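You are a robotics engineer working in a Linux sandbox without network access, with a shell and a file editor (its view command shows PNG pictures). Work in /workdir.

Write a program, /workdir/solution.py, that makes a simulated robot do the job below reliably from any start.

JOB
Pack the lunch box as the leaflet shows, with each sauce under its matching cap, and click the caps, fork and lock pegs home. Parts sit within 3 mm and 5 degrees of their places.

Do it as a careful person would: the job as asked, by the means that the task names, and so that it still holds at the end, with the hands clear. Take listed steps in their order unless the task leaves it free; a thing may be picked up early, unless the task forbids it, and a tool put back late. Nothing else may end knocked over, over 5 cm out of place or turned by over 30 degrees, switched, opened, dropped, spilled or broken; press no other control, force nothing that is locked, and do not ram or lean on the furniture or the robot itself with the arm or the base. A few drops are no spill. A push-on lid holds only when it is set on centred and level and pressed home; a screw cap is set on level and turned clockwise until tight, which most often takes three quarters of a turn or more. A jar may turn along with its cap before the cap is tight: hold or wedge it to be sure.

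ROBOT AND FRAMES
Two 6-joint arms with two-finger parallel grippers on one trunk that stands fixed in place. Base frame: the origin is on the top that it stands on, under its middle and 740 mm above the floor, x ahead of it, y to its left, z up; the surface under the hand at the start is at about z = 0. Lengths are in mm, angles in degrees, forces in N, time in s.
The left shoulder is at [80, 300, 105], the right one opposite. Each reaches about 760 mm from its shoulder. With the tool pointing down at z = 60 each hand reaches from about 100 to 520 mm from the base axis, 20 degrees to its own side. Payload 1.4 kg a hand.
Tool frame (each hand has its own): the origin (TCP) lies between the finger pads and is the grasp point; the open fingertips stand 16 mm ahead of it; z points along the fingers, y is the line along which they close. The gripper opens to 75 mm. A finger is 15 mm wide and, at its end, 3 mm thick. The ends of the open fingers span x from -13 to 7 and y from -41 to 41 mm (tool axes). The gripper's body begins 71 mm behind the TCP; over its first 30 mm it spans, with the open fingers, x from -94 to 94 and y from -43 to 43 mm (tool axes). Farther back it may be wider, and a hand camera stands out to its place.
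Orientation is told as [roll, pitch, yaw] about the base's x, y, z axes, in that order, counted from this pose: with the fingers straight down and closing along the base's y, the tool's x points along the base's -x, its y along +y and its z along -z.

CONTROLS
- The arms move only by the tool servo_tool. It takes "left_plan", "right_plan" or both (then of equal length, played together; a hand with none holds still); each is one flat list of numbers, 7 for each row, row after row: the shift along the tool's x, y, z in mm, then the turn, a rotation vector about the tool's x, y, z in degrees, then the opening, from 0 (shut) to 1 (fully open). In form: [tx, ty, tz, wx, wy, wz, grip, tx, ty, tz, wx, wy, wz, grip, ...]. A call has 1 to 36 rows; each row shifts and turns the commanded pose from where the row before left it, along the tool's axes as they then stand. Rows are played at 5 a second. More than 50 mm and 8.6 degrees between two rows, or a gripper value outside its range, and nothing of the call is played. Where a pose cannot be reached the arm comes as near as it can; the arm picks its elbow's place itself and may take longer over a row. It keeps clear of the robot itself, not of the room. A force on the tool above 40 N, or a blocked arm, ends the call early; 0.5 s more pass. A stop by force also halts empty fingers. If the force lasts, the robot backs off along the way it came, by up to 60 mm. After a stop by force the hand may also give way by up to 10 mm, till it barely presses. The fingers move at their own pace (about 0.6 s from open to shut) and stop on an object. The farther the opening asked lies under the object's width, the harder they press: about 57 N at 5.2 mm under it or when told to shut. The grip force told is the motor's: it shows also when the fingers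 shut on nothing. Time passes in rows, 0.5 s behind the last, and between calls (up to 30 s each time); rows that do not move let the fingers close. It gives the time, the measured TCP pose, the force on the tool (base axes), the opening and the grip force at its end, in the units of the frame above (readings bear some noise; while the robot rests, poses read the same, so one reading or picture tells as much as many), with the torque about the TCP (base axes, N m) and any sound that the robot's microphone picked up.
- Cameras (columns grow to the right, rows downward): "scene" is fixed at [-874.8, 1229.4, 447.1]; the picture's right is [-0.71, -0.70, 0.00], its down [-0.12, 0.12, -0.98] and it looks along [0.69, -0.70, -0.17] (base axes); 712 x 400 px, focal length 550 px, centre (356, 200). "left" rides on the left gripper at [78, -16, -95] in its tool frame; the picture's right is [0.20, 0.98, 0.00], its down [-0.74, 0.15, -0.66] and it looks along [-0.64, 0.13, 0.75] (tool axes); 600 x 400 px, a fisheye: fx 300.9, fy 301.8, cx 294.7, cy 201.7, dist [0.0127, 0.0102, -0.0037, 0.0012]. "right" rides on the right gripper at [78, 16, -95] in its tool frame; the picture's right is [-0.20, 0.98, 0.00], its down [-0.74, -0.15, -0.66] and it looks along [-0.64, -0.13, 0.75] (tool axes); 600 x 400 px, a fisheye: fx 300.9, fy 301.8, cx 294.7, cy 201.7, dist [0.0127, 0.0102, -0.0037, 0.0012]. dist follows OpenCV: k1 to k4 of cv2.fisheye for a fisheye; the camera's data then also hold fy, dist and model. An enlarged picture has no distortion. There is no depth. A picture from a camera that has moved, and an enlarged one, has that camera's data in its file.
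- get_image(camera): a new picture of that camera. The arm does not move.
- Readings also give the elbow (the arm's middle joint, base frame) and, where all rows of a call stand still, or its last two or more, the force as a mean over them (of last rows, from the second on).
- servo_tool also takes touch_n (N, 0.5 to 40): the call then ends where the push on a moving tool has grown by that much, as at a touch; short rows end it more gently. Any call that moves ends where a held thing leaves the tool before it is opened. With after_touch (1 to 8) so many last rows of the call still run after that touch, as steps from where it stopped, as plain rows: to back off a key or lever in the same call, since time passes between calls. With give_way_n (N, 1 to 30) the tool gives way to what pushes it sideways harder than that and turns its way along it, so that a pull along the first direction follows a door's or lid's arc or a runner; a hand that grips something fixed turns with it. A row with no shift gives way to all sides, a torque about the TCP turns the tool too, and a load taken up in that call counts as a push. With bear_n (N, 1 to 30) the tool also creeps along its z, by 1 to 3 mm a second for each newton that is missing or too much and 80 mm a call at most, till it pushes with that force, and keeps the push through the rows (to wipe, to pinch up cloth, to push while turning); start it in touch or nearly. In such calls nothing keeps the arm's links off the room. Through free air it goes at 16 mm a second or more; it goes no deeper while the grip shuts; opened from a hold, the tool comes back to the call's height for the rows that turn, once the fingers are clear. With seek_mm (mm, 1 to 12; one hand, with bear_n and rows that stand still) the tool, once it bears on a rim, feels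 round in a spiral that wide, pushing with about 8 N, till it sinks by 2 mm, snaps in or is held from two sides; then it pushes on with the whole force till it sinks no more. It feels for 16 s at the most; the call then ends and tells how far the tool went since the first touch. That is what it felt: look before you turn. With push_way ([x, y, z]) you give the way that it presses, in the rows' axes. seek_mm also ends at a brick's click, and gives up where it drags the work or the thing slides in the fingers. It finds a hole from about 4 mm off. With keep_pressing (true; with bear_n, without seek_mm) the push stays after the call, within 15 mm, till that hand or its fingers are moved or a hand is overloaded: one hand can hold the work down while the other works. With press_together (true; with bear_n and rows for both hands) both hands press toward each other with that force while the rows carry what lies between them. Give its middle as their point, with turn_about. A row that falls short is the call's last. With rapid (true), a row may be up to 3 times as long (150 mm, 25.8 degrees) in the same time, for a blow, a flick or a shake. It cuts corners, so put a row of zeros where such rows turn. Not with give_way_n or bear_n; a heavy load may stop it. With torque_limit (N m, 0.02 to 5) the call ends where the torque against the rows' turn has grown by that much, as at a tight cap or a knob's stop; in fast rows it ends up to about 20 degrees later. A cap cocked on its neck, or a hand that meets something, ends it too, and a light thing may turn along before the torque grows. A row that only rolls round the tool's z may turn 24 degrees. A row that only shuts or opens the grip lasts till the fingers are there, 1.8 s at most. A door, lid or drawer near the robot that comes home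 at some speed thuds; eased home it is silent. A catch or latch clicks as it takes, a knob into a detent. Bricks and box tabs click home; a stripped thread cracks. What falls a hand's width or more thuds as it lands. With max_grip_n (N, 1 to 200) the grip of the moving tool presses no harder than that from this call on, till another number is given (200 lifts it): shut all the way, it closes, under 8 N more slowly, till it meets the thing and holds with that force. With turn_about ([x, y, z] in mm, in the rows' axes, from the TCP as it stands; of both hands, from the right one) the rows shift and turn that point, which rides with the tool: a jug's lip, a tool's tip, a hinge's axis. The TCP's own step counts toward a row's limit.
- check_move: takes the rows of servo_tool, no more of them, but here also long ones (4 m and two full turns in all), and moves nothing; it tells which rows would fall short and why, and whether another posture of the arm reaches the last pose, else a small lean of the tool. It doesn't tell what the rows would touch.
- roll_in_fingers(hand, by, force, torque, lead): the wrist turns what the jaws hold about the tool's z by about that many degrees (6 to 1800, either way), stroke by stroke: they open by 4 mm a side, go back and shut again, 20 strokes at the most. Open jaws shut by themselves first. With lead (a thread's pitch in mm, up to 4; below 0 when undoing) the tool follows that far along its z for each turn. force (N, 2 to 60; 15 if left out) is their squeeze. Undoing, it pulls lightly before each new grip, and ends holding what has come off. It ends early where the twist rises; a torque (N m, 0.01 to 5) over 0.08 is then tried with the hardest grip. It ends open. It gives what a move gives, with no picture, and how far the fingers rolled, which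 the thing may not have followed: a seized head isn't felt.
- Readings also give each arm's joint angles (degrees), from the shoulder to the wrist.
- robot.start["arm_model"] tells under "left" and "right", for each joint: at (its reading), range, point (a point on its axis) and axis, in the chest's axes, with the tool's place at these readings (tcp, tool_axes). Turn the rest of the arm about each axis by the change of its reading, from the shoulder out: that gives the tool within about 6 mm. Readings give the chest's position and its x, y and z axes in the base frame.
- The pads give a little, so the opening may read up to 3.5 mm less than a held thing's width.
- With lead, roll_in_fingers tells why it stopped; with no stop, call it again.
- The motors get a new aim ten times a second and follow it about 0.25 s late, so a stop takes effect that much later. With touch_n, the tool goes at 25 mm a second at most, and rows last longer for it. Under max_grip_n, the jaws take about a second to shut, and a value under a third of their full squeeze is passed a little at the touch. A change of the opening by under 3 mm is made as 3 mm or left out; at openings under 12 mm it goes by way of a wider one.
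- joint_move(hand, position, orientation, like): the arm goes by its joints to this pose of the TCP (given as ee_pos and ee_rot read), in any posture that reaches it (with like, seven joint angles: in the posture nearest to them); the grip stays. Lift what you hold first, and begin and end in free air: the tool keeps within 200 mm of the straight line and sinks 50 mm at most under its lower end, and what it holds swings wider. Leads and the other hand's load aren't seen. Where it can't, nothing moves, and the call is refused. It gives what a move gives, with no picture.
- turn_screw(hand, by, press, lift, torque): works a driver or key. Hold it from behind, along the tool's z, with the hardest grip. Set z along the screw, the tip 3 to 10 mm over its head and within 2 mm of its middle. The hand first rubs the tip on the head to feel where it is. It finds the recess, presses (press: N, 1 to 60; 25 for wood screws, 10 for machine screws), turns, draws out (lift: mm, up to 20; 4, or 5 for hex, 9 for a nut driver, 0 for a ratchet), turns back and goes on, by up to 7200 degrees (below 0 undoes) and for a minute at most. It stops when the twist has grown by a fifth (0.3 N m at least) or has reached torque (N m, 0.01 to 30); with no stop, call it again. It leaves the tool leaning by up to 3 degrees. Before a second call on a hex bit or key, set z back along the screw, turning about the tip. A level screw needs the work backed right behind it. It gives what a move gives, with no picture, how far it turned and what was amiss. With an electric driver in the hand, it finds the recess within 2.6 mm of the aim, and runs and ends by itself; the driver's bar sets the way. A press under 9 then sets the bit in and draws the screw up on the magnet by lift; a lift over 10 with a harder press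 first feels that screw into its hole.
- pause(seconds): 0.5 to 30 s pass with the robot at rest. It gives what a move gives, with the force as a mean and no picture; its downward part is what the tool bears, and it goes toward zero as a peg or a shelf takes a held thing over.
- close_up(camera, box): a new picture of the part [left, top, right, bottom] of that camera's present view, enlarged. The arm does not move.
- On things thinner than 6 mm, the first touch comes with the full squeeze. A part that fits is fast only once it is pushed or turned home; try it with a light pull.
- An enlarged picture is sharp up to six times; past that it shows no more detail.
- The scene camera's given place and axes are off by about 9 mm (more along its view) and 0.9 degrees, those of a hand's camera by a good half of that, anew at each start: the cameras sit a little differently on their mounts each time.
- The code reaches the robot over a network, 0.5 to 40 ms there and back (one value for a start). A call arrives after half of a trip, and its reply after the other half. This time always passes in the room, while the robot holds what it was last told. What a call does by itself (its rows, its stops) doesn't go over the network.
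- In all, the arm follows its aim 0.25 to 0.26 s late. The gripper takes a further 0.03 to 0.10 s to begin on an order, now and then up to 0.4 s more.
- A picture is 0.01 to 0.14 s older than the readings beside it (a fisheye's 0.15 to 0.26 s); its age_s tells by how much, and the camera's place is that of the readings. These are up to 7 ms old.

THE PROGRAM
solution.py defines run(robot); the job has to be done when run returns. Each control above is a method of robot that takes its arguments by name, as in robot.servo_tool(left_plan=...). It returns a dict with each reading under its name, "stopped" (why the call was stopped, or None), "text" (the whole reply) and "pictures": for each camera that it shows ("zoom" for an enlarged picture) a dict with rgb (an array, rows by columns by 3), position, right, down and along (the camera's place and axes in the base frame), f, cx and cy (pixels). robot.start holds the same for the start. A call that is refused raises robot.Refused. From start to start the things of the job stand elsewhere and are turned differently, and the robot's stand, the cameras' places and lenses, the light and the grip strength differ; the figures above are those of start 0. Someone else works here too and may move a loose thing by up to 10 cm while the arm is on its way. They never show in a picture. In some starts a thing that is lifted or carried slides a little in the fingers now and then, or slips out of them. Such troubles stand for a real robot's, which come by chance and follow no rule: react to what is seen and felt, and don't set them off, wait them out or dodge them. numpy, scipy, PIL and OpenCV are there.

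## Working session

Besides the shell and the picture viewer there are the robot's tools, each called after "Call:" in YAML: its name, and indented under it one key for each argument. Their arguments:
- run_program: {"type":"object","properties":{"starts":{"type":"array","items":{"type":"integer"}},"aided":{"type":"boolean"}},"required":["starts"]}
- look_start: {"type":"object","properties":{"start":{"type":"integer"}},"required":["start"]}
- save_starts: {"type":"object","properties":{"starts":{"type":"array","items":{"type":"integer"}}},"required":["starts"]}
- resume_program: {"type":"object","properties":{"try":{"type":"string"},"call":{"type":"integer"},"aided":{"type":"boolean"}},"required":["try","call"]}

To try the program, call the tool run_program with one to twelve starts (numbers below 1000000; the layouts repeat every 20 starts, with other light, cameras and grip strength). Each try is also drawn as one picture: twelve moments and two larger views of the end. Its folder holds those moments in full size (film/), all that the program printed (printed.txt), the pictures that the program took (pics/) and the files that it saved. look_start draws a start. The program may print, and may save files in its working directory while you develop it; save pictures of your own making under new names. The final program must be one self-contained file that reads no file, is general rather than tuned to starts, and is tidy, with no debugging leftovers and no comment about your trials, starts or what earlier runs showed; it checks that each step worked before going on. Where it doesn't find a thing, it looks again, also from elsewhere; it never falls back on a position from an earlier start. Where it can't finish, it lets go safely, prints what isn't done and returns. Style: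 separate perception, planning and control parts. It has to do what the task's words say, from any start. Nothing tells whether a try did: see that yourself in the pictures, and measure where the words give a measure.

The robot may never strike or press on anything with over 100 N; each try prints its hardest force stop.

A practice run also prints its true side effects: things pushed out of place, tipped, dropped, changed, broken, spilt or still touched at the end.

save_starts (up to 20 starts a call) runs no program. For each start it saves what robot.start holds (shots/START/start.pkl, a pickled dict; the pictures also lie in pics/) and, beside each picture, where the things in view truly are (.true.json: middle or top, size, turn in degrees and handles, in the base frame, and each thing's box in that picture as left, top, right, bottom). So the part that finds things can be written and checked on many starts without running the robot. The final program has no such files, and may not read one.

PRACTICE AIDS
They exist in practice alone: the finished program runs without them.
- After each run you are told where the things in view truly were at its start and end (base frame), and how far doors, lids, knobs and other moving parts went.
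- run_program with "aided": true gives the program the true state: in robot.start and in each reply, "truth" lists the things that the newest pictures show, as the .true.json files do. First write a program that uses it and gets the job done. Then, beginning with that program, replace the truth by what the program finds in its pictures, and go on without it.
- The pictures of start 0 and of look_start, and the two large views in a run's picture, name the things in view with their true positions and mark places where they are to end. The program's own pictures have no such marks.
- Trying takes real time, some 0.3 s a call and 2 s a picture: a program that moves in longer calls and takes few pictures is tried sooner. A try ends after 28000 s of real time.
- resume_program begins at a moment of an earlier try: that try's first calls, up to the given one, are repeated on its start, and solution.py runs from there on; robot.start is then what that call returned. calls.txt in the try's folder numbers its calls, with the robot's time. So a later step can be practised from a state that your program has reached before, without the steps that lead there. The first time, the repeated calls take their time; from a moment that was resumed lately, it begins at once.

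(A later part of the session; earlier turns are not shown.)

```bash
cd /workdir; cat src/f_control.py; cat dev/record.py; cat dev/loc.py dev/ed.py dev/res.sh
```

```text
# ======================================================================================
# Control
# ======================================================================================

FRICTION = np.array([0.21, 0.5, 0.42, 0.22, 0.19, 0.17])  # how far each joint trails its aim, degrees
STIFFNESS = np.array([1.4, 1.4, 1.4, 0.175, 0.175, 0.175])  # N m for each degree beyond that
MOST_ROWS = 36


class Arm:
    """Moves one soft arm to true poses, aiming ahead of its joints' friction and sag."""

    def __init__(self, robot, world, name):
        self.robot, self.world, self.name, self.hand = robot, world, name, world.hands[name]
        self.aim, self.sag = self.hand.joints.angles.copy(), np.zeros(6)
        self.opening, self.squeeze, self.reply, self.clicks = FULL_OPENING, 200.0, robot.start, 0
        self.view_yaws = []

    @property
    def pose(self):
        return self.hand.tool.pose

    @property
    def load(self):
        return [thing for thing in self.world.others() if thing.parent is self.hand.tool]

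    def send(self, aims, rest):
        """Plays one row for each set of joint aims, then rows at rest."""
        if len(aims):
            aims = [*np.linspace(self.aim, aims[0], int(np.abs(aims[0] - self.aim).sum() / 7) + 2)[1:], *aims[1:]]
        frames = [chain(self.hand.side, angles)[0] for angles in [self.aim, *aims]]
        rows = [six_of(inverse(a) @ b) for a, b in zip(frames, frames[1:])] + [np.zeros(6)] * rest
        rows = np.c_[np.array(rows), np.full(len(rows), self.opening / FULL_OPENING)]
        for first in range(0, len(rows), MOST_ROWS):
            plan = {f"{self.name}_plan": rows[first:first + MOST_ROWS].ravel().tolist()}
            try:
                self.reply = self.robot.servo_tool(**plan, max_grip_n=float(self.squeeze))
            except self.robot.Refused as refusal:
                self.aim = self.hand.joints.angles + self.sag
                raise Trouble(f"a move was refused: {refusal}") from None
            for hand in self.world.hands.values():
                hand.read(self.reply)
            self.clicks += any(sound in str(self.reply.get("heard")) for sound in ("click", "snap"))
            if self.reply["stopped"]:
                self.aim = self.hand.joints.angles.copy()
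                raise Trouble(self.reply["stopped"])
            if "out of reach" in self.reply["text"]:
                self.aim = self.hand.joints.angles + self.sag
                raise Trouble(f"the {self.name} arm fell short")
        self.aim = aims[-1] if len(aims) else self.aim

    def follow(self, tools, pace, rest=2, free=True):
        """Takes the tool along these poses at pace mm a row. In free air it learns the arm's sag."""
        now = self.hand.joints.angles
        path = np.r_[now[None], self.hand.angles_for(np.asarray(tools))]
        if np.isnan(path).any():
            raise Trouble(f"the {self.name} arm cannot reach")
        path = path.clip(JOINT_RANGE[:, 0] + 1, JOINT_RANGE[:, 1] - 1)
        places = np.array([chain(self.hand.side, angles)[0][:3, 3] for angles in path])
        turns = np.abs(np.diff(path, axis=0))
        lengths = np.maximum(np.linalg.norm(np.diff(places, axis=0), axis=1) / pace, turns.sum(1) / min(pace / 2, 6))
        lengths = np.r_[0, np.cumsum(lengths + 1e-6)]
        count = int(1.1 * lengths[-1]) + 1 + 2 * (lengths[-1] > 2)
        speeds = np.minimum(np.minimum(np.arange(count) + 1, count - np.arange(count)), 2.5)
        at = np.cumsum(speeds) / speeds.sum() * lengths[-1]
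        path = np.array([np.interp(at, lengths, joint) for joint in path.T]).T
        path = np.where(np.abs(path - now).max(0) < 0.07, now, path)
        drag, aims = np.clip((self.aim - now - self.sag) / FRICTION, -1, 1), []
        for before, angles in zip(np.r_[now[None], path], path):
            drag = np.clip(drag + (angles - before) / 0.1, -1, 1)
            aims.append(angles + self.sag + FRICTION * drag)
        self.send(aims, rest)
        short = np.linalg.norm(places[-1] - chain(self.hand.side, self.hand.joints.angles)[0][:3, 3])
        if free and short > 6 and np.linalg.norm(self.reply[f"{self.name}_force"]) > 12:
            raise Trouble(f"the {self.name} hand met something")
        if free:
            self.sag = np.clip(self.sag + 0.7 * np.clip(path[-1] - self.hand.joints.angles, -1.5, 1.5), -5, 5)

    def glide(self, goal, pace=15.0, rest=2, free=True):
        self.follow(straight(self.pose, goal, 8), pace, rest, free)

    def sink(self, goal, free_above=np.inf):
        """Lowers the tool in short moves to goal, or until something stops it. Higher than free_above it meets nothing."""
        height = self.pose[2, 3] - goal[2, 3]
        for rise in np.linspace(height, 0, int(abs(height) / 9) + 2)[1:]:
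            self.glide(lifted(goal, rise), 5, 1, free=rise > free_above)
            if self.pose[2, 3] - goal[2, 3] - rise > 4:
                break

    def settle(self, goal, within=0.6, tries=5, point=PAD):
        """Corrects the tool's pose until a point that it carries is within so many mm of where goal has it."""
        for _ in range(tries):
            miss = six_of(inverse(goal @ point) @ self.pose @ point)
            if np.linalg.norm(miss[:3] * (1, 1, 0.5)) < within and np.abs(miss[3:]).max() < 0.7 * within:
                break
            self.glide(goal, 6.0, 1)

    def holds(self):
        return self.reply[f"{self.name}_finger_force"] > 1.2 and self.hand.opening > 2

    def grip(self, opening, squeeze=None, rest=2):
        self.opening, self.squeeze = min(opening, FULL_OPENING), squeeze or self.squeeze
        self.send([], rest)

    def press(self, force, point=PAD, rows=6):
        """Leans on what the tool touches with this force (base axes), through a point that it carries."""
        now = self.hand.joints.angles
        tool, joints = chain(self.hand.side, now)
        at = (tool @ point)[:3, 3]
        torques = np.array([frame[:3, :3] @ axis @ np.cross((at - frame[:3, 3]) / 1000, force) for frame, axis in joints])
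        aim = now + self.sag + torques / STIFFNESS + FRICTION * np.clip(torques / STIFFNESS / FRICTION, -1, 1)
        rows = max(rows, int(np.abs(aim - self.aim).sum() / 4) + 1)
        self.send(np.linspace(self.aim, aim, rows + 1)[1:], 3)

    def outline(self):
        """Points of the hand and of what it holds, in the tool's axes."""
        return np.concatenate([hand_points(FULL_OPENING)] + [carry(thing.local, thing.shape.corners) for thing in self.load])

    def safe_height(self):
        return max(headroom(self.world.obstacles()), 80) + (0 if self.load else 6)

    def travel(self, goal):
        """Goes to goal over the top of everything. Empty fingers open."""
        if not self.load:
            self.opening = FULL_OPENING
        self.follow(plan_travel(self.hand, goal, self.safe_height(), self.outline()), 30.0, 3)

    def park(self):
        self.travel(flat_pose(240, 310 * self.hand.side, 155) @ DOWN)

    def back_off(self):
        """Lifts the hand straight up, over everything if it can. Empty fingers then open."""
        rise = max(self.safe_height() - extent(self.outline(), self.pose)[0], 23)
        while rise > 23 and reach_margin(self.hand, lifted(self.pose, rise)) < 1:
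            rise -= 5
        self.glide(lifted(self.pose, rise - 8), 10, 0, free=False)
        if not self.load:
            self.opening = FULL_OPENING
        self.glide(lifted(self.pose, 8), 10, 3)

    def recover(self, trouble):
        print(f"Trying again: {trouble}")
        with suppress(Trouble):
            self.send([], 2)
        for thing in [] if self.holds() else self.load:
            thing.lose()
        with suppress(Trouble):
            if not self.load and self.holds():
                self.grip(self.hand.opening + 8)
            self.back_off()

    def picture(self):
        return View(self.robot.get_image(camera=self.name)["pictures"][self.name], self.hand.gains)

    def view_of(self, target, distance=230.0, unlike=1):
        """A picture of target, from another side than so many of the last ones."""
        tool, yaw = plan_view(self.hand, np.asarray(target, float), distance, self.view_yaws[:unlike])
        self.view_yaws.insert(0, yaw)
        try:
            self.travel(tool)
        except Trouble as trouble:
            self.recover(trouble)
        return self.picture()


# ---- development recorder ----
import pickle, traceback, time
LOG = []; WALL = {}; T0 = time.time()
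class Recorder:
    def __init__(self, robot):
        self._r = robot; self.start = robot.start; self.Refused = robot.Refused; self.n = 0
        self._log('start', {}, robot.start)
    def _log(self, name, kw, r):
        s = dict(r); s['pictures'] = {c: {k: v for k, v in p.items() if k != 'rgb'} for c, p in (r.get('pictures') or {}).items()}
        LOG.append((name, kw, s))
    def __getattr__(self, name):
        def call(**kw):
            t0 = time.time(); r = getattr(self._r, name)(**kw); WALL[name] = WALL.get(name, 0) + time.time() - t0; self._log(name, kw, r); return r
        return call
NOTES = []
def note(*a, **k): NOTES.append((len(LOG) - 1, a, k))
_sight = World.sight
def sight(self, hand, view, thing):
    m = _sight(self, hand, view, thing); cam = inverse(hand.camera.pose)
    note('sight', thing.kind.name, hand=hand.name, frame=cam @ thing.pose, change=m.change, prior=m.prior, spread=m.spread, support=m.support, length=m.length, surprise=m.surprise,
         found=thing.found, held=thing.held, gains=hand.gains, camera=hand.camera.pose,
         hands=[(h.opening, cam @ h.tool.pose) for h in self.hands.values()], others=[(t.kind.name, cam @ t.pose) for t in self.others(thing)])
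    return m
World.sight = sight
_shot = World.shot
def shot(self, hand, view, thing):
    cam = inverse(hand.camera.pose)
    note('shot', thing.kind.name, hand=hand.name, camera=hand.camera.pose, gains=hand.gains,
         hands=[(h.opening, cam @ h.tool.pose) for h in self.hands.values()], others=[(t.kind.name, cam @ t.pose) for t in self.others(thing)])
    return _shot(self, hand, view, thing)
World.shot = shot
_send = Arm.send
def send(self, aims, rest):
    ok = _send(self, aims, rest)
    note('send', self.name, aim=self.aim.copy(), q=self.hand.joints.angles.copy(), sag=self.sag.copy(), pose=self.pose, ok=ok); return ok
Arm.send = send
VERBOSE = globals().get('VERBOSE', 1)
SEEN = {}
_see = World.see
def see(self, hand, view, thing, *a):
    SEEN[thing.name] = m = _see(self, hand, view, thing, *a); return m
World.see = see
TRACE = []
def say(text, level=1):
    TRACE.append(text)
    if VERBOSE >= level: print(text, end='')
def after(cls, name, text, level=1):
    f = getattr(cls, name)
    def g(self, *a, **k):
        r = f(self, *a, **k)
        say(text(self, r, *a, **k), level)
        return r
    setattr(cls, name, g)
def _n(v, d=1): return '[' + ' '.join(f'{x:.{d}f}' for x in np.ravel(v)) + ']'
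def _s(t): m = SEEN.get(t.name); return f'{m.support:.2f}/{m.length:.0f}' if m else '-'
def _at(): return f'@{len(LOG) - 1}'
def _extra(arm): return arm.reply.get('heard') or ''
def _truth(name, place):
    key = {'lock peg': 'peg'}.get(name, name.replace(' cap', ' pot cap'))
    for _, _, r in LOG[::-1][:3]:
        ts = [t for t in r.get('truth') or [] if key in t['name'] and ('cap' in key) == ('cap' in t['name'])]
        if ts:
            t = min(ts, key=lambda t: np.linalg.norm(t['centre'] - place)); return f" true {_n(t['centre'], 0)} {t.get('tilt')}"
    return ''
def _lean(tool): return f"yaw {yaw_of(tool @ DOWN):.0f} lean {np.degrees(np.arcsin(-tool[2, 0])):.0f} roll {np.degrees(np.arcsin(tool[2, 1])):.0f}"
after(Handler, 'take', lambda s, r, step: f"{step.part.name}{_at()} {s.arm.name} {_s(step.part)} {_lean(s.arm.pose)} w {s.arm.hand.opening} F {s.arm.reply[s.arm.name + '_finger_force']}"
      + (f" -> {_n(step.spot[:3, 3], 0)} tilt {tilt_of(step.spot):.0f} {_lean(step.spot @ step.grasp.holds[0])}" if step.spot is not None else '') + '\n')
after(Handler, 'watch', lambda s, r, step, **k: f"  see{_at()} {_s(step.part)} {_s(s.box)} {_s(step.host)} chg {_n(SEEN[step.part.name].change)} off {_n(step.offset())}\n", 2)
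after(Handler, 'lower', lambda s, r, step, rise: f"  down{_at()} {_n(step.offset())} F {s.arm.reply[s.arm.name + '_force']} {_extra(s.arm)}\n" if rise < step.guide else '')
after(Arm, 'press', lambda s, r, force, *a: f"  press{_at()} {-force[2]:.0f} z {s.pose[2, 3]:.1f} F {s.reply[s.name + '_force']} {_extra(s)}\n")
after(Handler, 'inspect', lambda s, r, step: f"  set{_at()} {step.part.name} {r} {_s(step.part)} {_n(step.error())} {'CLICK' * step.clicked}\n")
after(Handler, 'drag', lambda s, r, *a: f"drag {s.arm.name} -> {_n(s.box.pose[:2, 3])} {yaw_of(s.box.pose):.0f}\n")
def _located(s, fit, thing, shots, *a):
    note('fit', thing.kind.name, frame=fit and fit.frame)
    return f"  locate{_at()} {len(shots)} " + (f"m {fit.merit:.0f} n {len(fit.sightings)} {_n(carry(fit.frame, (0, 0, thing.kind.shape.height / 2)), 0)} {tilt_of(fit.frame):.0f}\n" if fit else 'none\n')
after(World, 'locate', _located)
after(Scout, 'find', lambda s, r, thing: f"found {thing.name}{_at()} {_n(thing.middle, 0)} {tilt_of(thing.pose):.0f}{_truth(thing.name, thing.middle)}\n", 0)
after(Packer, 'prepare', lambda s, r: f"missing {[t.name for t in s.world.things if not t.found]} box {_n(s.box.pose[:2, 3])} {yaw_of(s.box.pose):.0f}{_at()}\n", 0)
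_recover = Arm.recover
def recover(self, trouble):
    TRACE.append(f'TROUBLE{_at()} {trouble}\n'); print(_at(), end=' '); return _recover(self, trouble)
Arm.recover = recover
RESUME = globals().get('RESUME')
_KINDS = {k.name: k for k in [TRAY, BOX, CLOSED_BOX, ICE_PACK, WRAP, LONG_DIVIDER, SHORT_DIVIDER, *POTS.values(), *CAPS.values(), SHAKER, LID, FORK, PEG]}
class _Save(pickle.Pickler):
    def persistent_id(self, o):
        if isinstance(o, type) and globals().get(o.__name__) is o and o.__module__ == Packer.__module__: return ('class', o.__name__)
        if isinstance(o, Kind): return ('kind', o.name)
        if isinstance(o, Shape): return ('holder', [k.name for k in _KINDS.values() if k.holder is o][0])
        if isinstance(o, Recorder): return ('robot', '')
        if isinstance(o, dict) and 'pictures' in o: return ('reply', '')
def _load(path, robot):
    class Load(pickle.Unpickler):
        def persistent_load(self, p):
            return {'class': lambda n: globals()[n], 'kind': lambda n: _KINDS[n], 'holder': lambda n: _KINDS[n].holder, 'robot': lambda n: robot, 'reply': lambda n: robot.start}[p[0]](p[1])
    return Load(open(path, 'rb')).load()
_advance = Packer.advance
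def advance(self, step):
    say(f'[{self.steps.index(step)}{_at()}] ')
    _Save(open(f'ck{len(LOG) - 1 + globals().get("BASE", 0)}.pkl', 'wb')).dump(self)
    return _advance(self, step)
Packer.advance = advance
def _resume(robot):
    packer = _load(RESUME, robot)
    colours = [c for s in packer.steps for c in POTS if s.kind is POTS[c]]
    for old, new in zip(packer.steps, leaflet_steps(colours)):
        old.__dict__.update({k: v for k, v in new.__dict__.items() if k not in ('part', 'host', 'goal', 'grasp', 'spot', 'clicked', 'misses')})
    for t in packer.world.things: t.__dict__.setdefault('failures', [])
    try: packer.work()
    except Stuck as e: print('STUCK', e); packer.finish()
_run = run
def run(robot):
    try: (_resume if RESUME else _run)(Recorder(robot))
    except Exception: print(traceback.format_exc()[-500:])
    finally: TRACE.append(f'wall {time.time() - T0:.0f} cpu {time.process_time():.0f} { {k: round(v) for k, v in WALL.items()} }\n'); pickle.dump((LOG, NOTES), open('log.pkl', 'wb')); open('trace.txt', 'w').write(''.join(TRACE))
np.set_printoptions(suppress=True, linewidth=200)
"""loc.py run names...: offline general search on the drop experiment"""
from v import *
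import types
def load(path):
    class Load(pickle.Unpickler):
        def persistent_load(self,p):
            return {'class':lambda n:globals()[n],'kind':lambda n:KINDS[n],'holder':lambda n:KINDS[n].holder,'robot':lambda n:None,'reply':lambda n:None}[p[0]](p[1])
    P=Load(open(path,'rb')).load()
    for t in P.world.things: t.__dict__.setdefault('failures', [])
    return P
if __name__=='__main__':
    R=Run(sys.argv[1]);sel=sys.argv[2:];S=[(i,a[1],k) for i,a,k in R.N if a[0]=='shot'];ims=[]
    for g in range(0,len(S),3):
        grp=S[g:g+3];name=grp[0][1]
        if sel and not any(s in name for s in sel): continue
        shots=[]
        for i,_,k in grp:
            P=load(f'{R.dir}/shot{i}.pkl');w=P.world;th=[t for t in w.things if t.name==name and not t.found][-1]
            shots.append(w.shot(w.hands[k['hand']],R.view(i,k['gains']),th))
        tr=min(grp[-1][2]['truth'],key=lambda t:np.linalg.norm(np.array(t['centre'][:2])-th.pose[:2,3]))
        t0=time.time();f=w.locate(th,shots[:1],th.pose[:3,3],140);t1=time.time()
        def txt(f): return 'none' if f is None else f"m {f[0]:.0f} {[round(m.support,2) for m in f[3]]} d {(carry(f[1],(0,0,th.kind.shape.height/2))-tr['centre']).round()} tilt {tilt_of(f[1]):.0f}/{tr['tilt']}".replace('np.float64','')
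        print(name,f'{t1-t0:.1f}s',txt(f),end=' || ')
        if f: f=w.locate(th,shots[::-1],carry(f[1],(0,0,th.kind.shape.height/2)),25)
        print(f'{time.time()-t1:.1f}s',txt(f),flush=True)
        if f and th.kind.hollow: print('   rim',[round(float(shows_rim(th.kind.shape,f[1],[s])),2) for s in shots])
        if f:
            for s in shots[1:]:
                T=inverse(s.camera)@f[1];sh=th.kind.shape_at(f[1]);im=show(s.view,sh,T,s.hands+s.known,2)
                c=(2*s.view.pixels(carry(T,(0,0,sh.height/2)))).astype(int)+600;h=120 if sh.radius<45 else 260
                ims.append(cv2.resize(np.pad(im,((600,600),(600,600),(0,0)))[c[1]-h:c[1]+h,c[0]-h:c[0]+h],(240,240),interpolation=cv2.INTER_AREA))
    sheet(ims,6)
def sub(f,a,b,n=1):
    f='/workdir/src/'+{'a':'a_geometry','b':'b_models','c':'c_vision','d':'d_estimate','e':'e_plan','f':'f_control','g':'g_job'}[f]+'.py'
    s=open(f).read(); assert s.count(a)>=1,(f,a); assert n!=1 or s.count(a)==1,('many',f,a); open(f,'w').write(s.replace(a,b))
#!/bin/bash
# res.sh RUN CALL "settings" [post]
cd /workdir; d=$(ls -d runs/$1*); ls $d/ck$2.pkl || exit
printf "VERBOSE=0\nRESUME='/workdir/$d/ck$2.pkl';BASE=$2\n$3\n" > dev/r.py; ./build.sh dev/r.py $4; date
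```

```bash
cd /workdir; cat src/c_vision.py
```

```text
# ======================================================================================
# Perception: pictures
# ======================================================================================

GAMMA = 1.8
# Each colour as log(red / green) and log(blue / green), and what its brightness counts for.
COLOURS = {
    "teal": (-0.85, 0.0, 0.0), "blue": (-0.7, 0.4, 0.0), "green": (-0.25, -0.8, 0.0),
    "red": (1.1, -0.05, 0.0), "orange": (0.6, -0.6, 0.0), "yellow": (0.2, -1.25, 0.0),
    "pink": (0.6, 0.25, 0.0), "grey": (0.0, 0.05, 0.0), "cream": (0.04, -0.13, 0.25),
    "mauve": (0.33, 0.0, 0.0), "tan": (0.12, -0.42, 0.0), "milky": (-0.01, -0.08, 0.0),
    "white": (0.0, -0.05, 0.7), "glare": (0.0, -0.05, 0.7), "dark": (0.0, 0.0, -0.7), "hole": (None, None, -0.7),
}
ANY_COLOUR = ("metal", "clear", "rim")
VEILED = {"mauve": "red", "tan": "yellow", "milky": "milky"}  # sauces seen through a pot's wall, and as they are
FAINT = ("clear", "rim", "glare")  # outlines that often do not show
SHOT_DOUBT = (1.6, 1.6, 0.5, 0.3, 0.3, 0.4)  # how far pictures from different places disagree


def unlikeness(rgb, colour):
    """How far each pixel is from the named colour. Only differences of it count for white and dark."""
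    r, g, b = np.moveaxis(np.log(rgb + 12.0), -1, 0)
    red, blue, light = COLOURS[colour]
    hue = 0 if red is None else np.hypot(r - g - red, b - g - blue)
    return hue - light * (g - (5.3 if light > 0 else 4.0))


def ends_colour(colour, inner, outer, shade=False):
    """From 0 to 1, how surely the colour ends between two pixels.

    Metal and clear plastic take on any colour; with shade, pale things may be darker than what is behind them.
    """
    if colour in ANY_COLOUR:
        return 0.7 * ramp(np.abs(np.log((inner + 12) / (outer + 12))).max(-1), 0.03, 0.2)
    if colour in VEILED:
        alike = ramp(-np.minimum(unlikeness(inner, colour), 0.5 * unlikeness(inner, VEILED[colour]) + 0.1), -0.3, -0.18)
        return alike * ends_colour("clear", inner, outer) / 0.7
    if shade and colour in ("white", "cream", "glare"):
        neutral = ramp(-unlikeness(inner, "grey"), -0.6, -0.35)
        return np.maximum(ends_colour(colour, inner, outer), 0.8 * neutral * ends_colour("clear", inner, outer))
    inner, outer = unlikeness(inner, colour), unlikeness(outer, colour)
    return ramp(outer - inner, 0.03, 0.22) * ramp(-inner, -1.15, -0.6)


def colour_gains(picture):
    """Gains that take out a hand camera's colour cast, judged by the dark grey gripper."""
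    pixels = picture["rgb"][300:395, 100:500].reshape(-1, 3).astype(float)
    brightness = pixels.sum(1)
    low, high = np.percentile(brightness, (10, 45))
    tint = pixels[(brightness >= low) & (brightness <= high)].mean(0)
    return (tint[1] / tint) ** 0.7


class View:
    """A picture with its lens, its colours balanced by the given gains."""

    def __init__(self, picture, gains=(1, 1, 1)):
        light = cv2.GaussianBlur(picture["rgb"].astype(np.float32) ** GAMMA, (0, 0), 0.7)
        self.rgb = np.minimum(light ** (1 / GAMMA) * np.float32(gains), 255 * min(gains))
        self.focal = np.array([picture["f"], picture.get("fy", picture["f"])])
        self.centre = np.array([picture["cx"], picture["cy"]]) - 0.5
        self.bend = np.r_[picture["dist"][::-1], 1] if picture.get("model") == "fisheye" else None

    def pixels(self, points):
        """Where points in the camera's axes appear."""
        side, ahead = points[..., :2], points[..., 2]
        if self.bend is None:
            return self.centre + self.focal * side / np.maximum(ahead, 1e-3)[..., None]
        off = np.linalg.norm(side, axis=-1) + 1e-9
        angle = np.arctan2(off, ahead)
        bent = angle * np.polyval(self.bend, np.minimum(angle, 1.5) ** 2)
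        return self.centre + self.focal * side * (bent / off)[..., None]

    def shows(self, pixels, margin=4):
        size = np.array(self.rgb.shape[1::-1])
        inside = ((pixels >= margin) & (pixels <= size - 1 - margin)).all(-1)
        if self.bend is not None:
            inside &= np.linalg.norm(pixels - self.centre, axis=-1) < 322 - margin
        return inside

    def colours(self, pixels):
        pixels = pixels.astype(np.float32)
        return cv2.remap(self.rgb, pixels[..., 0], pixels[..., 1], cv2.INTER_LINEAR, borderMode=cv2.BORDER_REPLICATE)

    def covered(self, shapes, colour=None):
        """A mask of the pixels that the given (shape, frame) take up, or only their parts of one colour."""
        mask = np.zeros(self.rgb.shape[:2], np.uint8)
        for shape, frame in shapes:
            for solid in shape.bulk if colour is None else [s for s in shape.looks if s.colour == colour]:
                points = carry(frame, solid.outline(inverse(frame)[:3, 3], 0.01)[0])
                points = points[points[:, 2] > 0.2 * np.linalg.norm(points, axis=1)]
                if len(points) > 2:
                    cv2.fillConvexPoly(mask, cv2.convexHull(self.pixels(points).round().astype(np.int32)), 1)
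        return cv2.dilate(mask, np.ones((5, 5), np.uint8)) > 0

    def borders(self, pixels, normals, colour, reach, shade, count=4):
        """For each pixel, the clearest places along its normal where the colour ends, and their worth."""
        steps = np.arange(-reach - 3, reach + 3.1, 0.5)
        line = pixels[:, None] + steps[None, :, None] * normals[:, None]
        beside = 1.2 * (normals[:, ::-1] * (1, -1))[:, None]
        rgb = (self.colours(line - beside) + self.colours(line) + self.colours(line + beside)) / 3
        light = rgb ** GAMMA
        change = light[:, 7:-5] - light[:, 5:-7]
        grey = change.mean(-1)
        slope = np.sqrt(grey ** 2 + 3 * ((change - grey[..., None]) ** 2).mean(-1))
        contrast = slope / (GAMMA * ((light[:, :-12] + light[:, 12:]).mean(-1) / 2 + 1) ** (1 - 1 / GAMMA))
        inner, outer = (rgb[:, :-12] + rgb[:, 2:-10]) / 2, (rgb[:, 12:] + rgb[:, 10:-2]) / 2
        worth = ends_colour(colour, inner, outer, shade) * ramp(contrast, 1.0, 5)
        worth[:, 1:-1] *= (slope[:, 1:-1] >= slope[:, :-2]) & (slope[:, 1:-1] > slope[:, 2:])
        worth[:, [0, -1]] = 0
        best = np.argsort(-worth * contrast ** 0.3, axis=1)[:, :count].clip(1, slope.shape[1] - 2)
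        row = np.arange(len(best))[:, None]
        before, at, after = slope[row, best - 1], slope[row, best], slope[row, best + 1]
        fine = (0.25 * (after - before) / np.maximum(2 * at - before - after, 1e-6)).clip(-0.25, 0.25)
        contrast = contrast[row, best]
        worth = worth[row, best] * (contrast / (contrast.max(1, keepdims=True) + 1e-6)) ** 0.5
        return steps[6:-6][best] + fine, worth * (np.diff(best, axis=1, prepend=-1) != 0)


class Contour:
    """The visible outline of a shape at frame (camera axes); others lists (shape, frame) that may hide it."""

    def __init__(self, view, shape, frame, others=(), spacing=4.0, clipped=True):
        eye, drawn = inverse(frame)[:3, 3], shape.looks
        found = [solid.outline(eye, spacing / view.focal[0]) for solid in drawn]
        points, out = np.concatenate([f[0] for f in found]), np.concatenate([f[1] for f in found])
        owners = np.repeat(np.arange(len(drawn)), [len(f[0]) for f in found])
        keep = view.shows(view.pixels(carry(frame, points))) | (not clipped)
        points, out, owners = points[keep], out[keep], owners[keep]
        colours = np.array([solid.colour for solid in drawn])[owners]
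        distance = np.linalg.norm(points - eye, axis=1)
        pixel = out * (distance / view.focal[0])[:, None]
        keep = np.ones(len(points), bool)
        for one, other in itertools.permutations(shape.overlap, 2):
            keep &= (owners != one) | np.isfinite(drawn[other].entry(eye, points))
        for index, (other, there) in enumerate([(shape, frame), *others]):
            change = inverse(there) @ frame
            origin = carry(change, eye)
            outer = carry(change, points + pixel * (3.5 if index else 2.5))
            inner = carry(change, points - pixel * (3.5 if index else 0.5))
            for solid in other.bulk:
                alike = (colours == solid.colour) & (index == 0 or solid.colour != "clear")
                behind = solid.entry(origin, outer)
                keep &= ~(alike & np.isfinite(behind))
                if index or solid.colour != "clear":
                    keep &= alike & (index == 0) | (np.minimum(behind, solid.entry(origin, inner)) > 1 - 4.0 / distance)
        self.points, self.colours, self.owners = points[keep], colours[keep], owners[keep]
        self.scale = view.focal[0] / distance[keep]
        self.pixels = view.pixels(carry(frame, self.points))
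        along = view.pixels(carry(frame, self.points + 1e-3 * np.cross(out[keep], self.points - eye))) - self.pixels
        across = view.pixels(carry(frame, self.points + 0.1 * out[keep])) - self.pixels
        normals = along[:, ::-1] * (1, -1) / (np.linalg.norm(along, axis=1)[:, None] + 1e-12)
        self.normals = normals * np.sign((across * normals).sum(1))[:, None]

    def borders(self, view, reach, shade=True):
        offsets, worth = np.zeros((2, len(self.points), 4))
        for colour in set(self.colours):
            mine = self.colours == colour
            offsets[mine], worth[mine] = view.borders(self.pixels[mine], self.normals[mine], colour, reach, shade)
        return offsets, worth


@dataclass
class Match:
    """A correction of a thing's pose (in its own axes), and how well the outline bears it out."""
    change: np.ndarray
    prior: np.ndarray  # the covariance of the pose before
    spread: np.ndarray  # and after
    support: float = 0.0  # the share of the visible outline that was found
    length: float = 0.0  # its length
    weakest: float = 0.0  # that share among the parts that fix its place along x, or else along y
    in_view: float = 0.0  # the length of the visible outline
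    surprise: float = 0.0  # the correction's square, measured by the prior

    def good(self):
        return self.support > 0.55 and self.length > 15 and self.surprise < 40

    def sure(self):
        return self.good() and self.support > 0.72 and self.surprise < 20

    def evidence(self, prior):
        """The log-likelihood of what was seen, had the pose's covariance been prior."""
        inv = np.linalg.inv
        information, pull = inv(self.spread) - inv(self.prior), inv(self.spread) @ self.change
        return 0.5 * (pull @ inv(information + inv(prior)) @ pull - np.linalg.slogdet(np.eye(6) + prior @ information)[1])

    def beats(self, other):
        """Whether this match, made with more doubt than the other, explains the picture clearly better."""
        likelier = self.good() and self.evidence(self.prior) > self.evidence(other.prior) + 2.5
        return self.good() and self.support > other.support + (-0.02 if likelier else 0.1)


def guesses(rates, offsets, worth, spread, noise, count=120):
    """Pose corrections that each agree with a few borders drawn by chance."""
    dice = np.random.default_rng(len(rates))
    changes, spreads = np.zeros((count, len(spread))), np.tile(spread, (count, 1, 1))
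    chance = worth.max(1) + 1e-6
    for _ in range(14):
        point = dice.choice(len(rates), count, p=chance / chance.sum())
        pull = np.einsum("hij,hj->hi", spreads, rates[point])
        variance = (pull * rates[point]).sum(1) + (2 * noise[point]) ** 2
        miss = offsets[point] - (rates[point] * changes).sum(1)[:, None]
        odds = np.c_[worth[point] * np.exp(-0.5 * miss ** 2 / variance[:, None]), np.full(count, 0.05)]
        drawn = (odds.cumsum(1) < dice.random(count)[:, None] * odds.sum(1)[:, None]).sum(1)
        gain = pull * ((drawn < miss.shape[1]) / variance)[:, None]
        changes += gain * miss[np.arange(count), np.minimum(drawn, miss.shape[1] - 1)][:, None]
        spreads -= gain[:, :, None] * pull[:, None, :]
    return changes


def refine(changes, rates, offsets, worth, stiffness, noise, weight, widths):
    """Draws each correction toward the borders near it; gives them with their merits and information."""
    for width in widths:
        miss = offsets - (changes @ rates.T)[:, :, None]
        near = worth * np.exp(-0.5 * (miss / (width * noise[:, None])) ** 2)
        share = near / (near.sum(2, keepdims=True) + 0.15) * (weight / noise ** 2)[:, None]
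        information = np.einsum("hn,ni,nj->hij", share.sum(2), rates, rates, optimize=True) + stiffness
        changes = np.linalg.solve(information, ((share * offsets).sum(2) @ rates)[..., None])[..., 0]
    merit = 2 * weight * np.log1p(near.max(2) / 0.15).sum(1) - 0.5 * ((changes @ stiffness) * changes).sum(1)
    return changes, merit, information


def match(view, shape, frame, spread, others=(), shade=True):
    """Fits a thing's outline to the picture, starting from frame with the covariance spread."""
    prior = block_diag(spread, 1.0)
    stiffness, change = np.linalg.inv(prior), np.zeros(7)
    for widest in (45, 10, 4, 2.5):
        contour = Contour(view, shape, frame @ pose_of(change), others)
        if len(contour.points) < 8:
            return Match(np.zeros(6), spread, spread)
        rates = slopes(lambda step: (view.pixels(carry(frame @ pose_of(change[:6] + step), contour.points))
                                     * contour.normals).sum(1), 6)
        blurred = np.isin(contour.colours, ("clear", "rim"))
        rates = np.c_[rates, np.hypot(0.25, 0.1 * contour.scale) * (1 + blurred)]  # how much fatter it may look
        noise = np.hypot(0.3, 0.12 * contour.scale)
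        doubt = np.sqrt(((rates @ prior) * rates).sum(1)).max()
        reach = np.ceil(np.clip(3 * doubt + 2, 2.5, widest))
        offsets, worth = contour.borders(view, reach, shade)
        offsets += (rates[:, :6] @ change[:6])[:, None]
        weight = min(0.5, 40 / len(rates))
        changes = change[None]
        if reach > 4:
            changes = np.r_[changes, guesses(rates, offsets, worth, prior, noise)]
            changes, merit, _ = refine(changes, rates, offsets, worth, stiffness, noise, weight, (4,))
            changes = changes[np.argsort(-merit)[:12]]
        changes, merit, information = refine(changes, rates, offsets, worth, stiffness, noise, weight, (3, 2, 1.5, 1.5))
        change = changes[merit.argmax()]
    found = ((np.abs(offsets - (rates @ change)[:, None]) < 2.5 * noise[:, None]) & (worth > 0.15)).any(1)
    needed = np.where(np.isin(contour.colours, FAINT), 0.25, 1.0)
    sideways, lengths = needed[:, None] * (rates[:, :2] / contour.scale[:, None]) ** 2, 4 * needed / contour.scale
    return Match(change[:6], spread, np.linalg.inv(information[merit.argmax()])[:6, :6], found @ needed / needed.sum(),
                 found @ lengths, (found @ sideways / (sideways.sum(0) + 1)).min(), lengths.sum(), change @ stiffness @ change)


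def sample(layer, pixels):
    columns, rows = np.moveaxis(pixels.round().astype(int), -1, 0)
    return layer[rows.clip(0, layer.shape[0] - 1), columns.clip(0, layer.shape[1] - 1)]


@dataclass
class Shot:
    """A picture, its camera's pose, and the hands and the other things as (shape, pose in the camera's axes)."""
    view: View
    camera: np.ndarray
    hands: list
    known: list


def resting(shape, axes):
    """The pose with these axes at which the shape's mark is over the origin and its lowest point level with it."""
    frame = pose(axes=axes) @ pose((0, 0, -(shape.mark or (0, 0))[1]))
    return lifted(frame, -extent(shape.corners, frame)[0])


def likely_poses(shot, kind, places, step, axes=np.eye(3), count=5):
    """The poses on a grid of places, at any yaw of these axes, at which the picture shows most of the kind's outline.

    What the hands hide is left out, and so is colour that the known things account for. Gives (score, pose) pairs.
    """
    view, to_camera, shape = shot.view, inverse(shot.camera), kind.shape_at(axes)
    hidden, rest = view.covered(shot.hands), resting(shape, axes)
    taken = {solid.colour: view.covered(shot.known, solid.colour) for solid in shape.looks}
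    if shape.mark:
        colour, height = shape.mark
        alike = (unlikeness(view.rgb, colour) < (0.3 if colour in VEILED else 0.75)) & ~view.covered(shot.known, colour)
        pixels = view.pixels(carry(to_camera, places + carry(rest, (0, 0, height))))
        places = places[view.shows(pixels) & (sample(cv2.dilate(alike.astype(np.uint8), np.ones((3, 3), np.uint8)), pixels) > 0)]

    def scores_of(contour, frame, shifts, which):
        pixels = view.pixels(carry(frame, contour.points[which]) + (shifts @ shot.camera[:3, :3])[:, None])
        across = (contour.normals * np.maximum(0.8 * step * contour.scale, 2)[:, None])[which]
        visible, worth = view.shows(pixels) & ~sample(hidden, pixels), np.zeros(pixels.shape[:2])
        for colour in set(contour.colours[which]):
            mine = contour.colours[which] == colour
            inner, outer = pixels[:, mine] - across[mine], pixels[:, mine] + across[mine]
            worth[:, mine] = ends_colour(colour, sample(view.rgb, inner), sample(view.rgb, outer)) * ~sample(taken[colour], inner)
        needed = np.where(np.isin(contour.colours[which], FAINT), 0.25, 1.0)
        return (worth * visible) @ needed / (0.75 * visible @ needed + 0.25 * needed.sum())

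    period = kind.period if abs(axes[2, 2]) > 0.99 else 360
    turn_step = min(20, np.degrees(1.6 * step / shape.radius))
    tiles = np.unique(places[:, :2] // (30 * step), axis=0, return_inverse=True)[1].ravel()
    scored = []
    for tile, yaw in itertools.product(set(tiles), np.linspace(0, period, int(period / turn_step) + 1, endpoint=False)):
        spots = places[tiles == tile]
        middle = spots.mean(0)
        frame = to_camera @ flat_pose(*middle, yaw) @ rest
        contour = Contour(view, shape, frame, spacing=max(3, shape.radius / 10), clipped=False)
        few = np.nonzero(~np.isin(contour.colours, FAINT))[0]
        if len(few) < 8:
            continue
        spots = spots[np.argsort(-scores_of(contour, frame, spots - middle, few[::len(few) // 16 + 1]))[:60]]
        scores = scores_of(contour, frame, spots - middle, slice(None))
        scored += [(scores[i], spots[i], yaw) for i in np.argsort(-scores)[:10] if scores[i] > 0.25]
    best = []
    for score, spot, yaw in sorted(scored, key=lambda entry: -entry[0]):
        if len(best) < count and all(np.linalg.norm(spot - other) > 3 * step
                                     or abs(wrap(yaw - turned, period or 360)) > 3 * turn_step for _, other, turned in best):
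            best.append((score, spot, yaw))
    return [(score, flat_pose(*spot, yaw) @ rest) for score, spot, yaw in best]


class Fit:
    """A pose fitted to several shots in turn, from a guess with a doubt (in level axes about the thing's middle)."""

    def __init__(self, kind, frame, doubt, shots, favour=0.0):
        self.kind, self.frame, self.shots, self.merit, self.sightings = kind, frame, shots, favour, []
        shape, root = kind.shape_at(frame), adjoint(inverse(frame) @ pose(self.middle))
        self.spread, between = (root * doubt) @ (root * doubt).T, (root * SHOT_DOUBT) @ (root * SHOT_DOUBT).T
        for shot in shots:
            found = match(shot.view, shape, inverse(shot.camera) @ self.frame, self.spread + between, shot.hands + shot.known)
            self.merit += 3 * found.length - 2 * found.in_view - found.surprise
            if found.good():
                self.frame, self.spread = self.frame @ pose_of(found.change), found.spread
                self.sightings.append((shot, self.frame))
            elif not self.sightings:
                break
        self.spread = self.spread + between

    @property
    def middle(self):
        return carry(self.frame, (0, 0, self.kind.shape.height / 2))

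    def brightness(self, points):
        """For each sighting, the log brightness at an array of rows of points of the thing; nan where they are hidden."""
        for shot, frame in self.sightings:
            seen = carry(inverse(shot.camera) @ frame, points.reshape(-1, 3))
            pixels = shot.view.pixels(seen)
            clear = shot.view.shows(pixels)
            for other, there in shot.hands + shot.known:
                for solid in other.bulk:
                    clear &= solid.entry(inverse(there)[:3, 3], carry(inverse(there), seen)) > 0.97
            light = np.log(shot.view.colours(pixels[None])[0].max(-1) + 12)
            yield np.where(clear, light, np.nan).reshape(points.shape[:2])

    def shows_rim(self):
        """Whether the upper face of a round thing is darker inside than at its edge, as a hollow is."""
        shape, angles = self.kind.shape, np.linspace(0, 2 * np.pi, 36, endpoint=False)
        ring = np.c_[np.cos(angles), np.sin(angles)]
        rings = np.array([level(ring * (shape.radius - inset), shape.height) for inset in np.arange(0, 5.1, 0.5)])
        steps = np.concatenate([light[1:4].max(0) - light[5:9].min(0) for light in self.brightness(rings)])
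        return np.isfinite(steps).any() and np.nanmedian(steps) > 0.04

    def relief(self, low, high):
        """How uneven the middle of a plate's upper face looks, between two heights of the plate."""
        x, z = np.meshgrid(np.arange(-22, 22.1), np.arange(low, high + 0.1))
        points = np.stack([x, np.full(x.shape, 3 * np.sign(self.frame[2, 1])), z], -1)
        bends = np.concatenate([np.diff(light[::2, ::2], 2, axis).ravel() for light in self.brightness(points) for axis in (0, 1)])
        return np.nanmean(np.abs(bends)) if np.isfinite(bends).any() else 0
```

```bash
cd /workdir; ls runs | tail -12; for r in runs/034_start*; do echo $r; grep -o "set@.*" $r/trace.txt | cut -c1-80; done
```

```text
025_start2
026_start4
027_start4
028_start4
029_start4
030_start4
031_start4
032_start4
033_start4
034_start6
034_start7
034_start8
runs/034_start6
set@89 ice pack True 0.71/233 [0.7 1.6 1.6] 
set@118 wrap True 0.92/369 [0.9 -0.1 0.4] 
set@151 long divider True 0.99/385 [0.0 -0.1 0.6] 
set@188 short divider True 0.84/93 [0.4 -0.2 0.3] 
set@230 ketchup pot True 0.91/103 [0.3 -0.4 0.6] 
set@293 mustard pot True 0.96/123 [4.7 -2.8 3.8] 
set@324 mustard pot True 0.97/130 [5.1 -4.7 4.5] 
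set@364 mustard pot True 0.96/105 [0.8 -0.2 0.4] 
set@408 mayo pot True 0.91/141 [5.8 -7.5 2.3] 
set@472 mayo pot True 0.77/97 [1.0 0.1 2.0] 
set@504 red cap True 0.93/120 [0.7 0.1 1.0] 
set@520 red cap True 0.95/122 [0.6 -0.9 0.7] CLICK
set@551 yellow cap True 0.96/119 [0.4 0.3 0.8] 
set@564 yellow cap True 0.87/101 [0.6 -1.0 2.2] CLICK
set@604 white cap True 0.96/118 [0.7 0.5 1.4] 
set@619 white cap True 0.94/112 [1.8 -2.1 2.6] CLICK
set@663 shaker True 0.90/59 [0.6 0.1 0.2] 
set@664 wrap True 0.90/155 [1.0 0.4 0.3] 
set@665 long divider True 0.88/270 [0.9 1.2 0.3] 
set@666 short divider True 0.93/100 [0.1 0.7 0.1] 
set@667 red cap True 1.00/64 [0.6 -0.7 0.7] CLICK
set@668 yellow cap True 0.93/80 [0.3 -0.2 0.6] CLICK
set@669 white cap True 1.00/91 [0.6 0.2 3.0] CLICK
set@670 shaker True 0.90/59 [0.8 0.2 0.4] 
set@706 lid True 1.00/489 [0.4 0.3 0.1] 
set@741 fork True 0.94/220 [0.5 0.7 0.7] 
set@758 fork True 0.89/199 [0.6 -0.3 1.0] CLICK
set@790 lock peg True 1.00/58 [0.5 0.7 0.2] CLICK
set@827 lock peg True 0.93/55 [1.3 1.2 1.0] CLICK
set@828 fork True 0.65/215 [0.7 1.0 1.8] CLICK
set@831 lock peg True 1.00/61 [0.7 0.0 0.2] CLICK
set@834 lock peg True 0.92/54 [1.0 1.3 1.3] CLICK
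runs/034_start7
set@94 ice pack True 0.67/218 [2.4 8.4 4.6] 
set@341 wrap True 0.82/372 [1.3 0.8 0.7] 
set@373 long divider True 0.96/333 [0.3 0.4 0.5] 
set@404 short divider True 0.92/72 [5.6 -4.7 2.0] 
set@436 short divider True 0.92/86 [4.7 -4.5 2.1] 
set@471 short divider True 0.99/74 [6.6 -5.6 2.5] 
set@552 short divider True 0.77/62 [0.3 -0.2 0.7] 
set@590 ketchup pot True 0.92/107 [1.2 -0.8 1.2] 
set@630 mustard pot True 0.91/102 [0.6 0.3 0.5] 
runs/034_start8
set@87 ice pack True 0.69/241 [1.2 2.7 1.3] 
set@99 ice pack True 0.93/196 [1.0 -1.3 1.4] 
set@132 wrap True 0.83/366 [0.7 0.8 0.3] 
set@209 long divider True 0.88/316 [0.9 0.7 0.3] 
set@244 short divider True 0.87/99 [0.4 -0.8 0.6] 
set@277 ketchup pot True 0.99/125 [1.1 -0.4 0.5] 
set@308 mustard pot True 0.86/107 [0.8 0.1 0.2] 
set@338 mayo pot True 0.82/101 [0.6 -0.6 0.4] 
set@365 red cap True 0.94/80 [0.7 -0.6 0.5] 
set@379 red cap True 0.97/75 [0.7 -2.0 1.2] CLICK
set@407 yellow cap True 0.91/112 [0.4 0.0 0.8] CLICK
set@434 white cap True 0.93/116 [0.5 -0.6 0.7] 
set@446 white cap True 0.84/100 [0.5 -1.3 3.8] CLICK
set@478 shaker True 0.96/51 [0.3 0.1 0.1] 
set@479 wrap True 0.93/209 [0.9 0.8 0.3] 
set@480 long divider True 0.84/194 [0.7 1.0 0.4] 
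set@481 short divider True 0.92/106 [0.7 1.1 0.5] 
set@482 red cap True 1.00/67 [0.9 -0.5 0.6] CLICK
set@483 yellow cap True 0.88/78 [0.4 0.9 0.9] CLICK
set@484 white cap True 0.93/71 [0.5 -0.1 3.1] CLICK
set@485 shaker True 1.00/53 [0.4 0.1 0.1] 
set@514 lid True 0.99/477 [0.3 0.3 0.2] 
set@562 fork True 0.95/307 [0.8 2.0 1.3] 
set@575 fork True 0.88/301 [0.4 0.2 0.3] CLICK
set@610 lock peg True 1.00/57 [1.0 0.9 0.3] CLICK
set@643 lock peg True 1.00/58 [1.0 1.0 0.4] CLICK
set@644 fork True 0.95/301 [0.4 0.3 0.5] CLICK
set@645 lock peg True 1.00/50 [1.3 0.2 0.4] CLICK
set@646 lock peg True 1.00/58 [0.9 1.3 0.5] CLICK
```

```bash
cd /workdir; cat dev/v.py dev/sc.py dev/tru.py dev/bias.py dev/x_slip.py
```

```text
"""v.py run [list | idx... | name substring]: overlays of logged sightings"""
import os,sys
sys.path.insert(0,'/workdir/dev')
from lib import *
KINDS={k.name:k for k in [TRAY,BOX,CLOSED_BOX,ICE_PACK,WRAP,LONG_DIVIDER,SHORT_DIVIDER,*POTS.values(),*CAPS.values(),SHAKER,LID,FORK,PEG]}
class Run:
    def __init__(s,name):
        s.dir=glob.glob(f'/workdir/runs/{name}*')[0] if '_' not in name else f'/workdir/runs/{name}'
        s.L,s.N=pickle.load(open(s.dir+'/log.pkl','rb'))
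        fs=[f for f in sorted(glob.glob(s.dir+'/pics/*.png'),key=lambda f:int(os.path.basename(f).split('_')[0])) if not os.path.basename(f).startswith('000')]
        ids=[i for i,(n,k,r) in enumerate(s.L) if n in('get_image','close_up')]
        s.files=dict(zip(ids,fs[len(fs)-len(ids):]));s.ok=len(ids)==len(fs)
        s.S={}
        for i,a,k in s.N:
            if a[0]=='sight': s.S.setdefault(i,[]).append((a[1],k))
    def view(s,i,gains=None):
        p=dict(list(s.L[i][2]['pictures'].values())[0]);p['rgb']=np.array(Image.open(s.files[i]).convert('RGB'))
        if gains is None: gains=s.S[i][0][1]['gains'] if i in s.S else (1,1,1)
        return View(p,gains)
    def others(s,k): return [(hand_shape(round(max(o,0)*5)/5),T) for o,T in k['hands']]+[(KINDS[n].shape,T) for n,T in k['others']]
    def draw(s,i,scale=1,only=None):
        v=s.view(i);sets=[];best={}
        for n,k in s.S.get(i,[]):
            if only and only not in n: continue
            if n not in best or k['support']>=best[n]['support'] or k['found']: best[n]=k
        for n,k in best.items():
            c=Contour(v,KINDS[n].shape,k['frame']@pose_of(k['change']),s.others(k))
            if not len(c.points): continue
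            o,wt=c.borders(v,3);ok=((abs(o)<2.5*np.hypot(.3,.12*c.scale)[:,None])&(wt>.15)).any(1)
            sets+=[(c.pixels[~ok],(255,0,255)),(c.pixels[ok],(255,255,0))]
        im=overlay(v,sets,scale);cv2.putText(im,str(i),(5,22),0,.7,(255,0,255),2);return im
if __name__=='__main__':
    R=Run(sys.argv[1]);a=sys.argv[2:]
    if not a:
        print(R.ok)
        for i in R.files: print(i,os.path.basename(R.files[i]),' '.join(f"{n}:{k['support']:.2f}" for n,k in R.S.get(i,[]))[:170])
    else:
        sc=1;cols=3
        for x in list(a):
            if x.startswith('s='): sc=float(x[2:]);a.remove(x)
            if x.startswith('c='): cols=int(x[2:]);a.remove(x)
        sheet([R.draw(int(i),sc) for i in a],min(cols,len(a)))
"""sc.py run...: last true pose of each part in the box's frame (dx dy dz yaw tilt)"""
import sys,glob,pickle,numpy as np
SEAT={'ice pack':(0,42,12,0),'wrap':(0,42,36,0),'long div':(0,5,30,0),'short div':(53,-34.5,30,90),'pot':(None,-36,26,None),'cap':(None,-36,46,None),'shaker':(75,-36,29,None),'lid':(0,0,76,0),'fork':(7.7,-42,81,0),'peg':(0,None,71,None)}
def w(a,p): return (a+p/2)%p-p/2
def score(d):
    L,N=pickle.load(open(d+'/log.pkl','rb'));last={};box=None
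    for i,(n,k,r) in enumerate(L):
        tr=r.get('truth') or []
        box=([t for t in tr if t['name']=='lunch box'] or [box])[0]
        if not box: continue
        a=np.radians(box['yaw']);Rm=np.array([[np.cos(a),np.sin(a)],[-np.sin(a),np.cos(a)]])
        for t in tr:
            key=[s for s in SEAT if s in t['name']]
            if not key: continue
            p=np.r_[Rm@(np.array(t['centre'][:2])-box['centre'][:2]),t['centre'][2]];key=key[-1];nm=t['name']
            if key=='peg':
                if abs(p[0])>30 or abs(p[1])>110: continue
                nm+='+' if p[1]>0 else '-'
            x,y,z,yaw=SEAT[key]
            if x is None: x=min((-68,-22,24),key=lambda v:abs(v-p[0]))
            if y is None: y=88*np.sign(p[1])
            last[nm]=(p-(x,y,z),0 if yaw is None else w(t['yaw']-box['yaw']-yaw,360 if key in('lid','fork') else 180),t.get('tilt'),x)
    out=[]
    for nm,(e,yaw,tilt,x) in last.items():
        bad=np.linalg.norm(e)>2.9 or abs(yaw)>4 or (tilt or 0)>4
        s=nm.replace('lunch ','').replace('rolled lettuce ','').replace(' pot cap','C').replace(' pot','').replace(' divider','').replace('mini ','').replace('lock ','').replace('box ','').replace(' pack','')
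        out.append(f"{'!!' if bad else ''}{s}({e[0]:.0f},{e[1]:.0f},{e[2]:.0f}|{yaw:.0f},{tilt})")
    return ' '.join(out).replace('-0,','0,').replace('-0|','0|')
if __name__=='__main__':
    for a in sys.argv[1:]:
        for d in sorted(glob.glob(f'/workdir/runs/{a}*')): print(d.split('/')[-1],score(d))
"""tru.py RUN name idx...: true pose in the box's frame"""
import sys,glob,pickle,numpy as np
d=glob.glob(f'/workdir/runs/{sys.argv[1]}*')[0] if '_' not in sys.argv[1] else '/workdir/runs/'+sys.argv[1]
L,N=pickle.load(open(d+'/log.pkl','rb'))
for i in map(int,sys.argv[3:]):
    tr=L[i][2].get('truth') or []
    box=[t for j in range(i+1) for t in L[j][2].get('truth') or [] if t['name']=='lunch box'][-1]
    a=np.radians(box['yaw']);Rm=np.array([[np.cos(a),np.sin(a)],[-np.sin(a),np.cos(a)]])
    for t in tr:
        if sys.argv[2] in t['name']: print(i,t['name'],np.r_[Rm@(np.array(t['centre'][:2])-box['centre'][:2]),t['centre'][2]].round(1),round(t['yaw']-box['yaw']),t.get('tilt'))
"""bias.py runs: true minus believed place of the held part over the box (tool-x, tool-y, z), last look of the first attempt"""
import sys,glob,pickle,re,numpy as np
SEAT={2:('long div',(0,5,30)),3:('short div',(53,-34.5,30)),11:('lid',(0,0,76)),12:('fork',(7.7,-42,81))}
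for a in sys.argv[1:]:
  for d in sorted(glob.glob(f'/workdir/runs/{a}*')):
    L,N=pickle.load(open(d+'/log.pkl','rb'));step=None;seen={};done=set()
    for line in open(d+'/trace.txt'):
        for m in re.finditer(r'\[(\d+)@',line): step=int(m[1])
        m=re.search(r'see@(\d+).*off \[(.*?)\]',line)
        if m and step not in done: seen.setdefault(step,[]).append((int(m[1]),np.array(m[2].split(),float)))
        if 'down@' in line: done.add(step)
    out=[]
    for k,(name,seat) in SEAT.items():
        es=[]
        for i,off in seen.get(k,[])[1:] or seen.get(k,[]):
            tr=L[i][2].get('truth') or []
            box=[t for t in tr if t['name']=='lunch box'];t=[t for t in tr if name in t['name']]
            if not box or not t: continue
            box=box[0];t=t[0];y=np.radians(box['yaw']);Rm=np.array([[np.cos(y),np.sin(y)],[-np.sin(y),np.cos(y)]])
            e=np.r_[Rm@(np.array(t['centre'][:2])-box['centre'][:2]),t['centre'][2]]-seat-off[:3]
            tool=[kk['pose'] for j,aa,kk in N if aa[0]=='send' and j<i][-1];x=tool[:2,0]/np.linalg.norm(tool[:2,0]);w=Rm.T@e[:2]
            es.append((w@x,w@tool[:2,1],e[2]))
        if es: out.append(f"{name[:5]} {np.mean(es,0).round(1)}")
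    print(d.split('/')[-1],' '.join(out))

# ---- experiment: open the fingers at a random moment of the first carry of some steps ----
_dice = np.random.default_rng(SEED); _left = {}
_send2 = Arm.send
def send2(self, aims, rest):
    k = _left.get('step')
    if self.load and k in WHICH and len(aims):
        n = _left.setdefault(k, int(_dice.integers(*SPAN)))
        if 0 <= n < len(aims):
            _left[k] = -1
            if n: _send2(self, aims[:n], 0)
            self.opening = self.hand.opening + 9
            things = self.load
            try: _send2(self, aims[n:n + 1], 1)
            except Trouble: pass
            raise Trouble(f'DROP {things[0].name} at {_n(self.pose[:3, 3], 0)}')
        if n >= 0: _left[k] = n - len(aims)
    return _send2(self, aims, rest)
Arm.send = send2
_carry = Packer.carry_out
def carry2(self, step):
    k = _left['step'] = self.steps.index(step)
    if k > LAST: raise Stuck('end of test')
    t0 = time.time(); _carry(self, step); say(f'OK {step.part.name} {time.time() - t0:.0f}s\n', 0)
Packer.carry_out = carry2

_adv = Packer.advance
def adv2(self, step):
    if len(LOG) - _left.setdefault(('t', _left['step']), len(LOG)) > globals().get('BUDGET', 220): raise Stuck('too long')
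    return _adv(self, step)
Packer.advance = adv2
```

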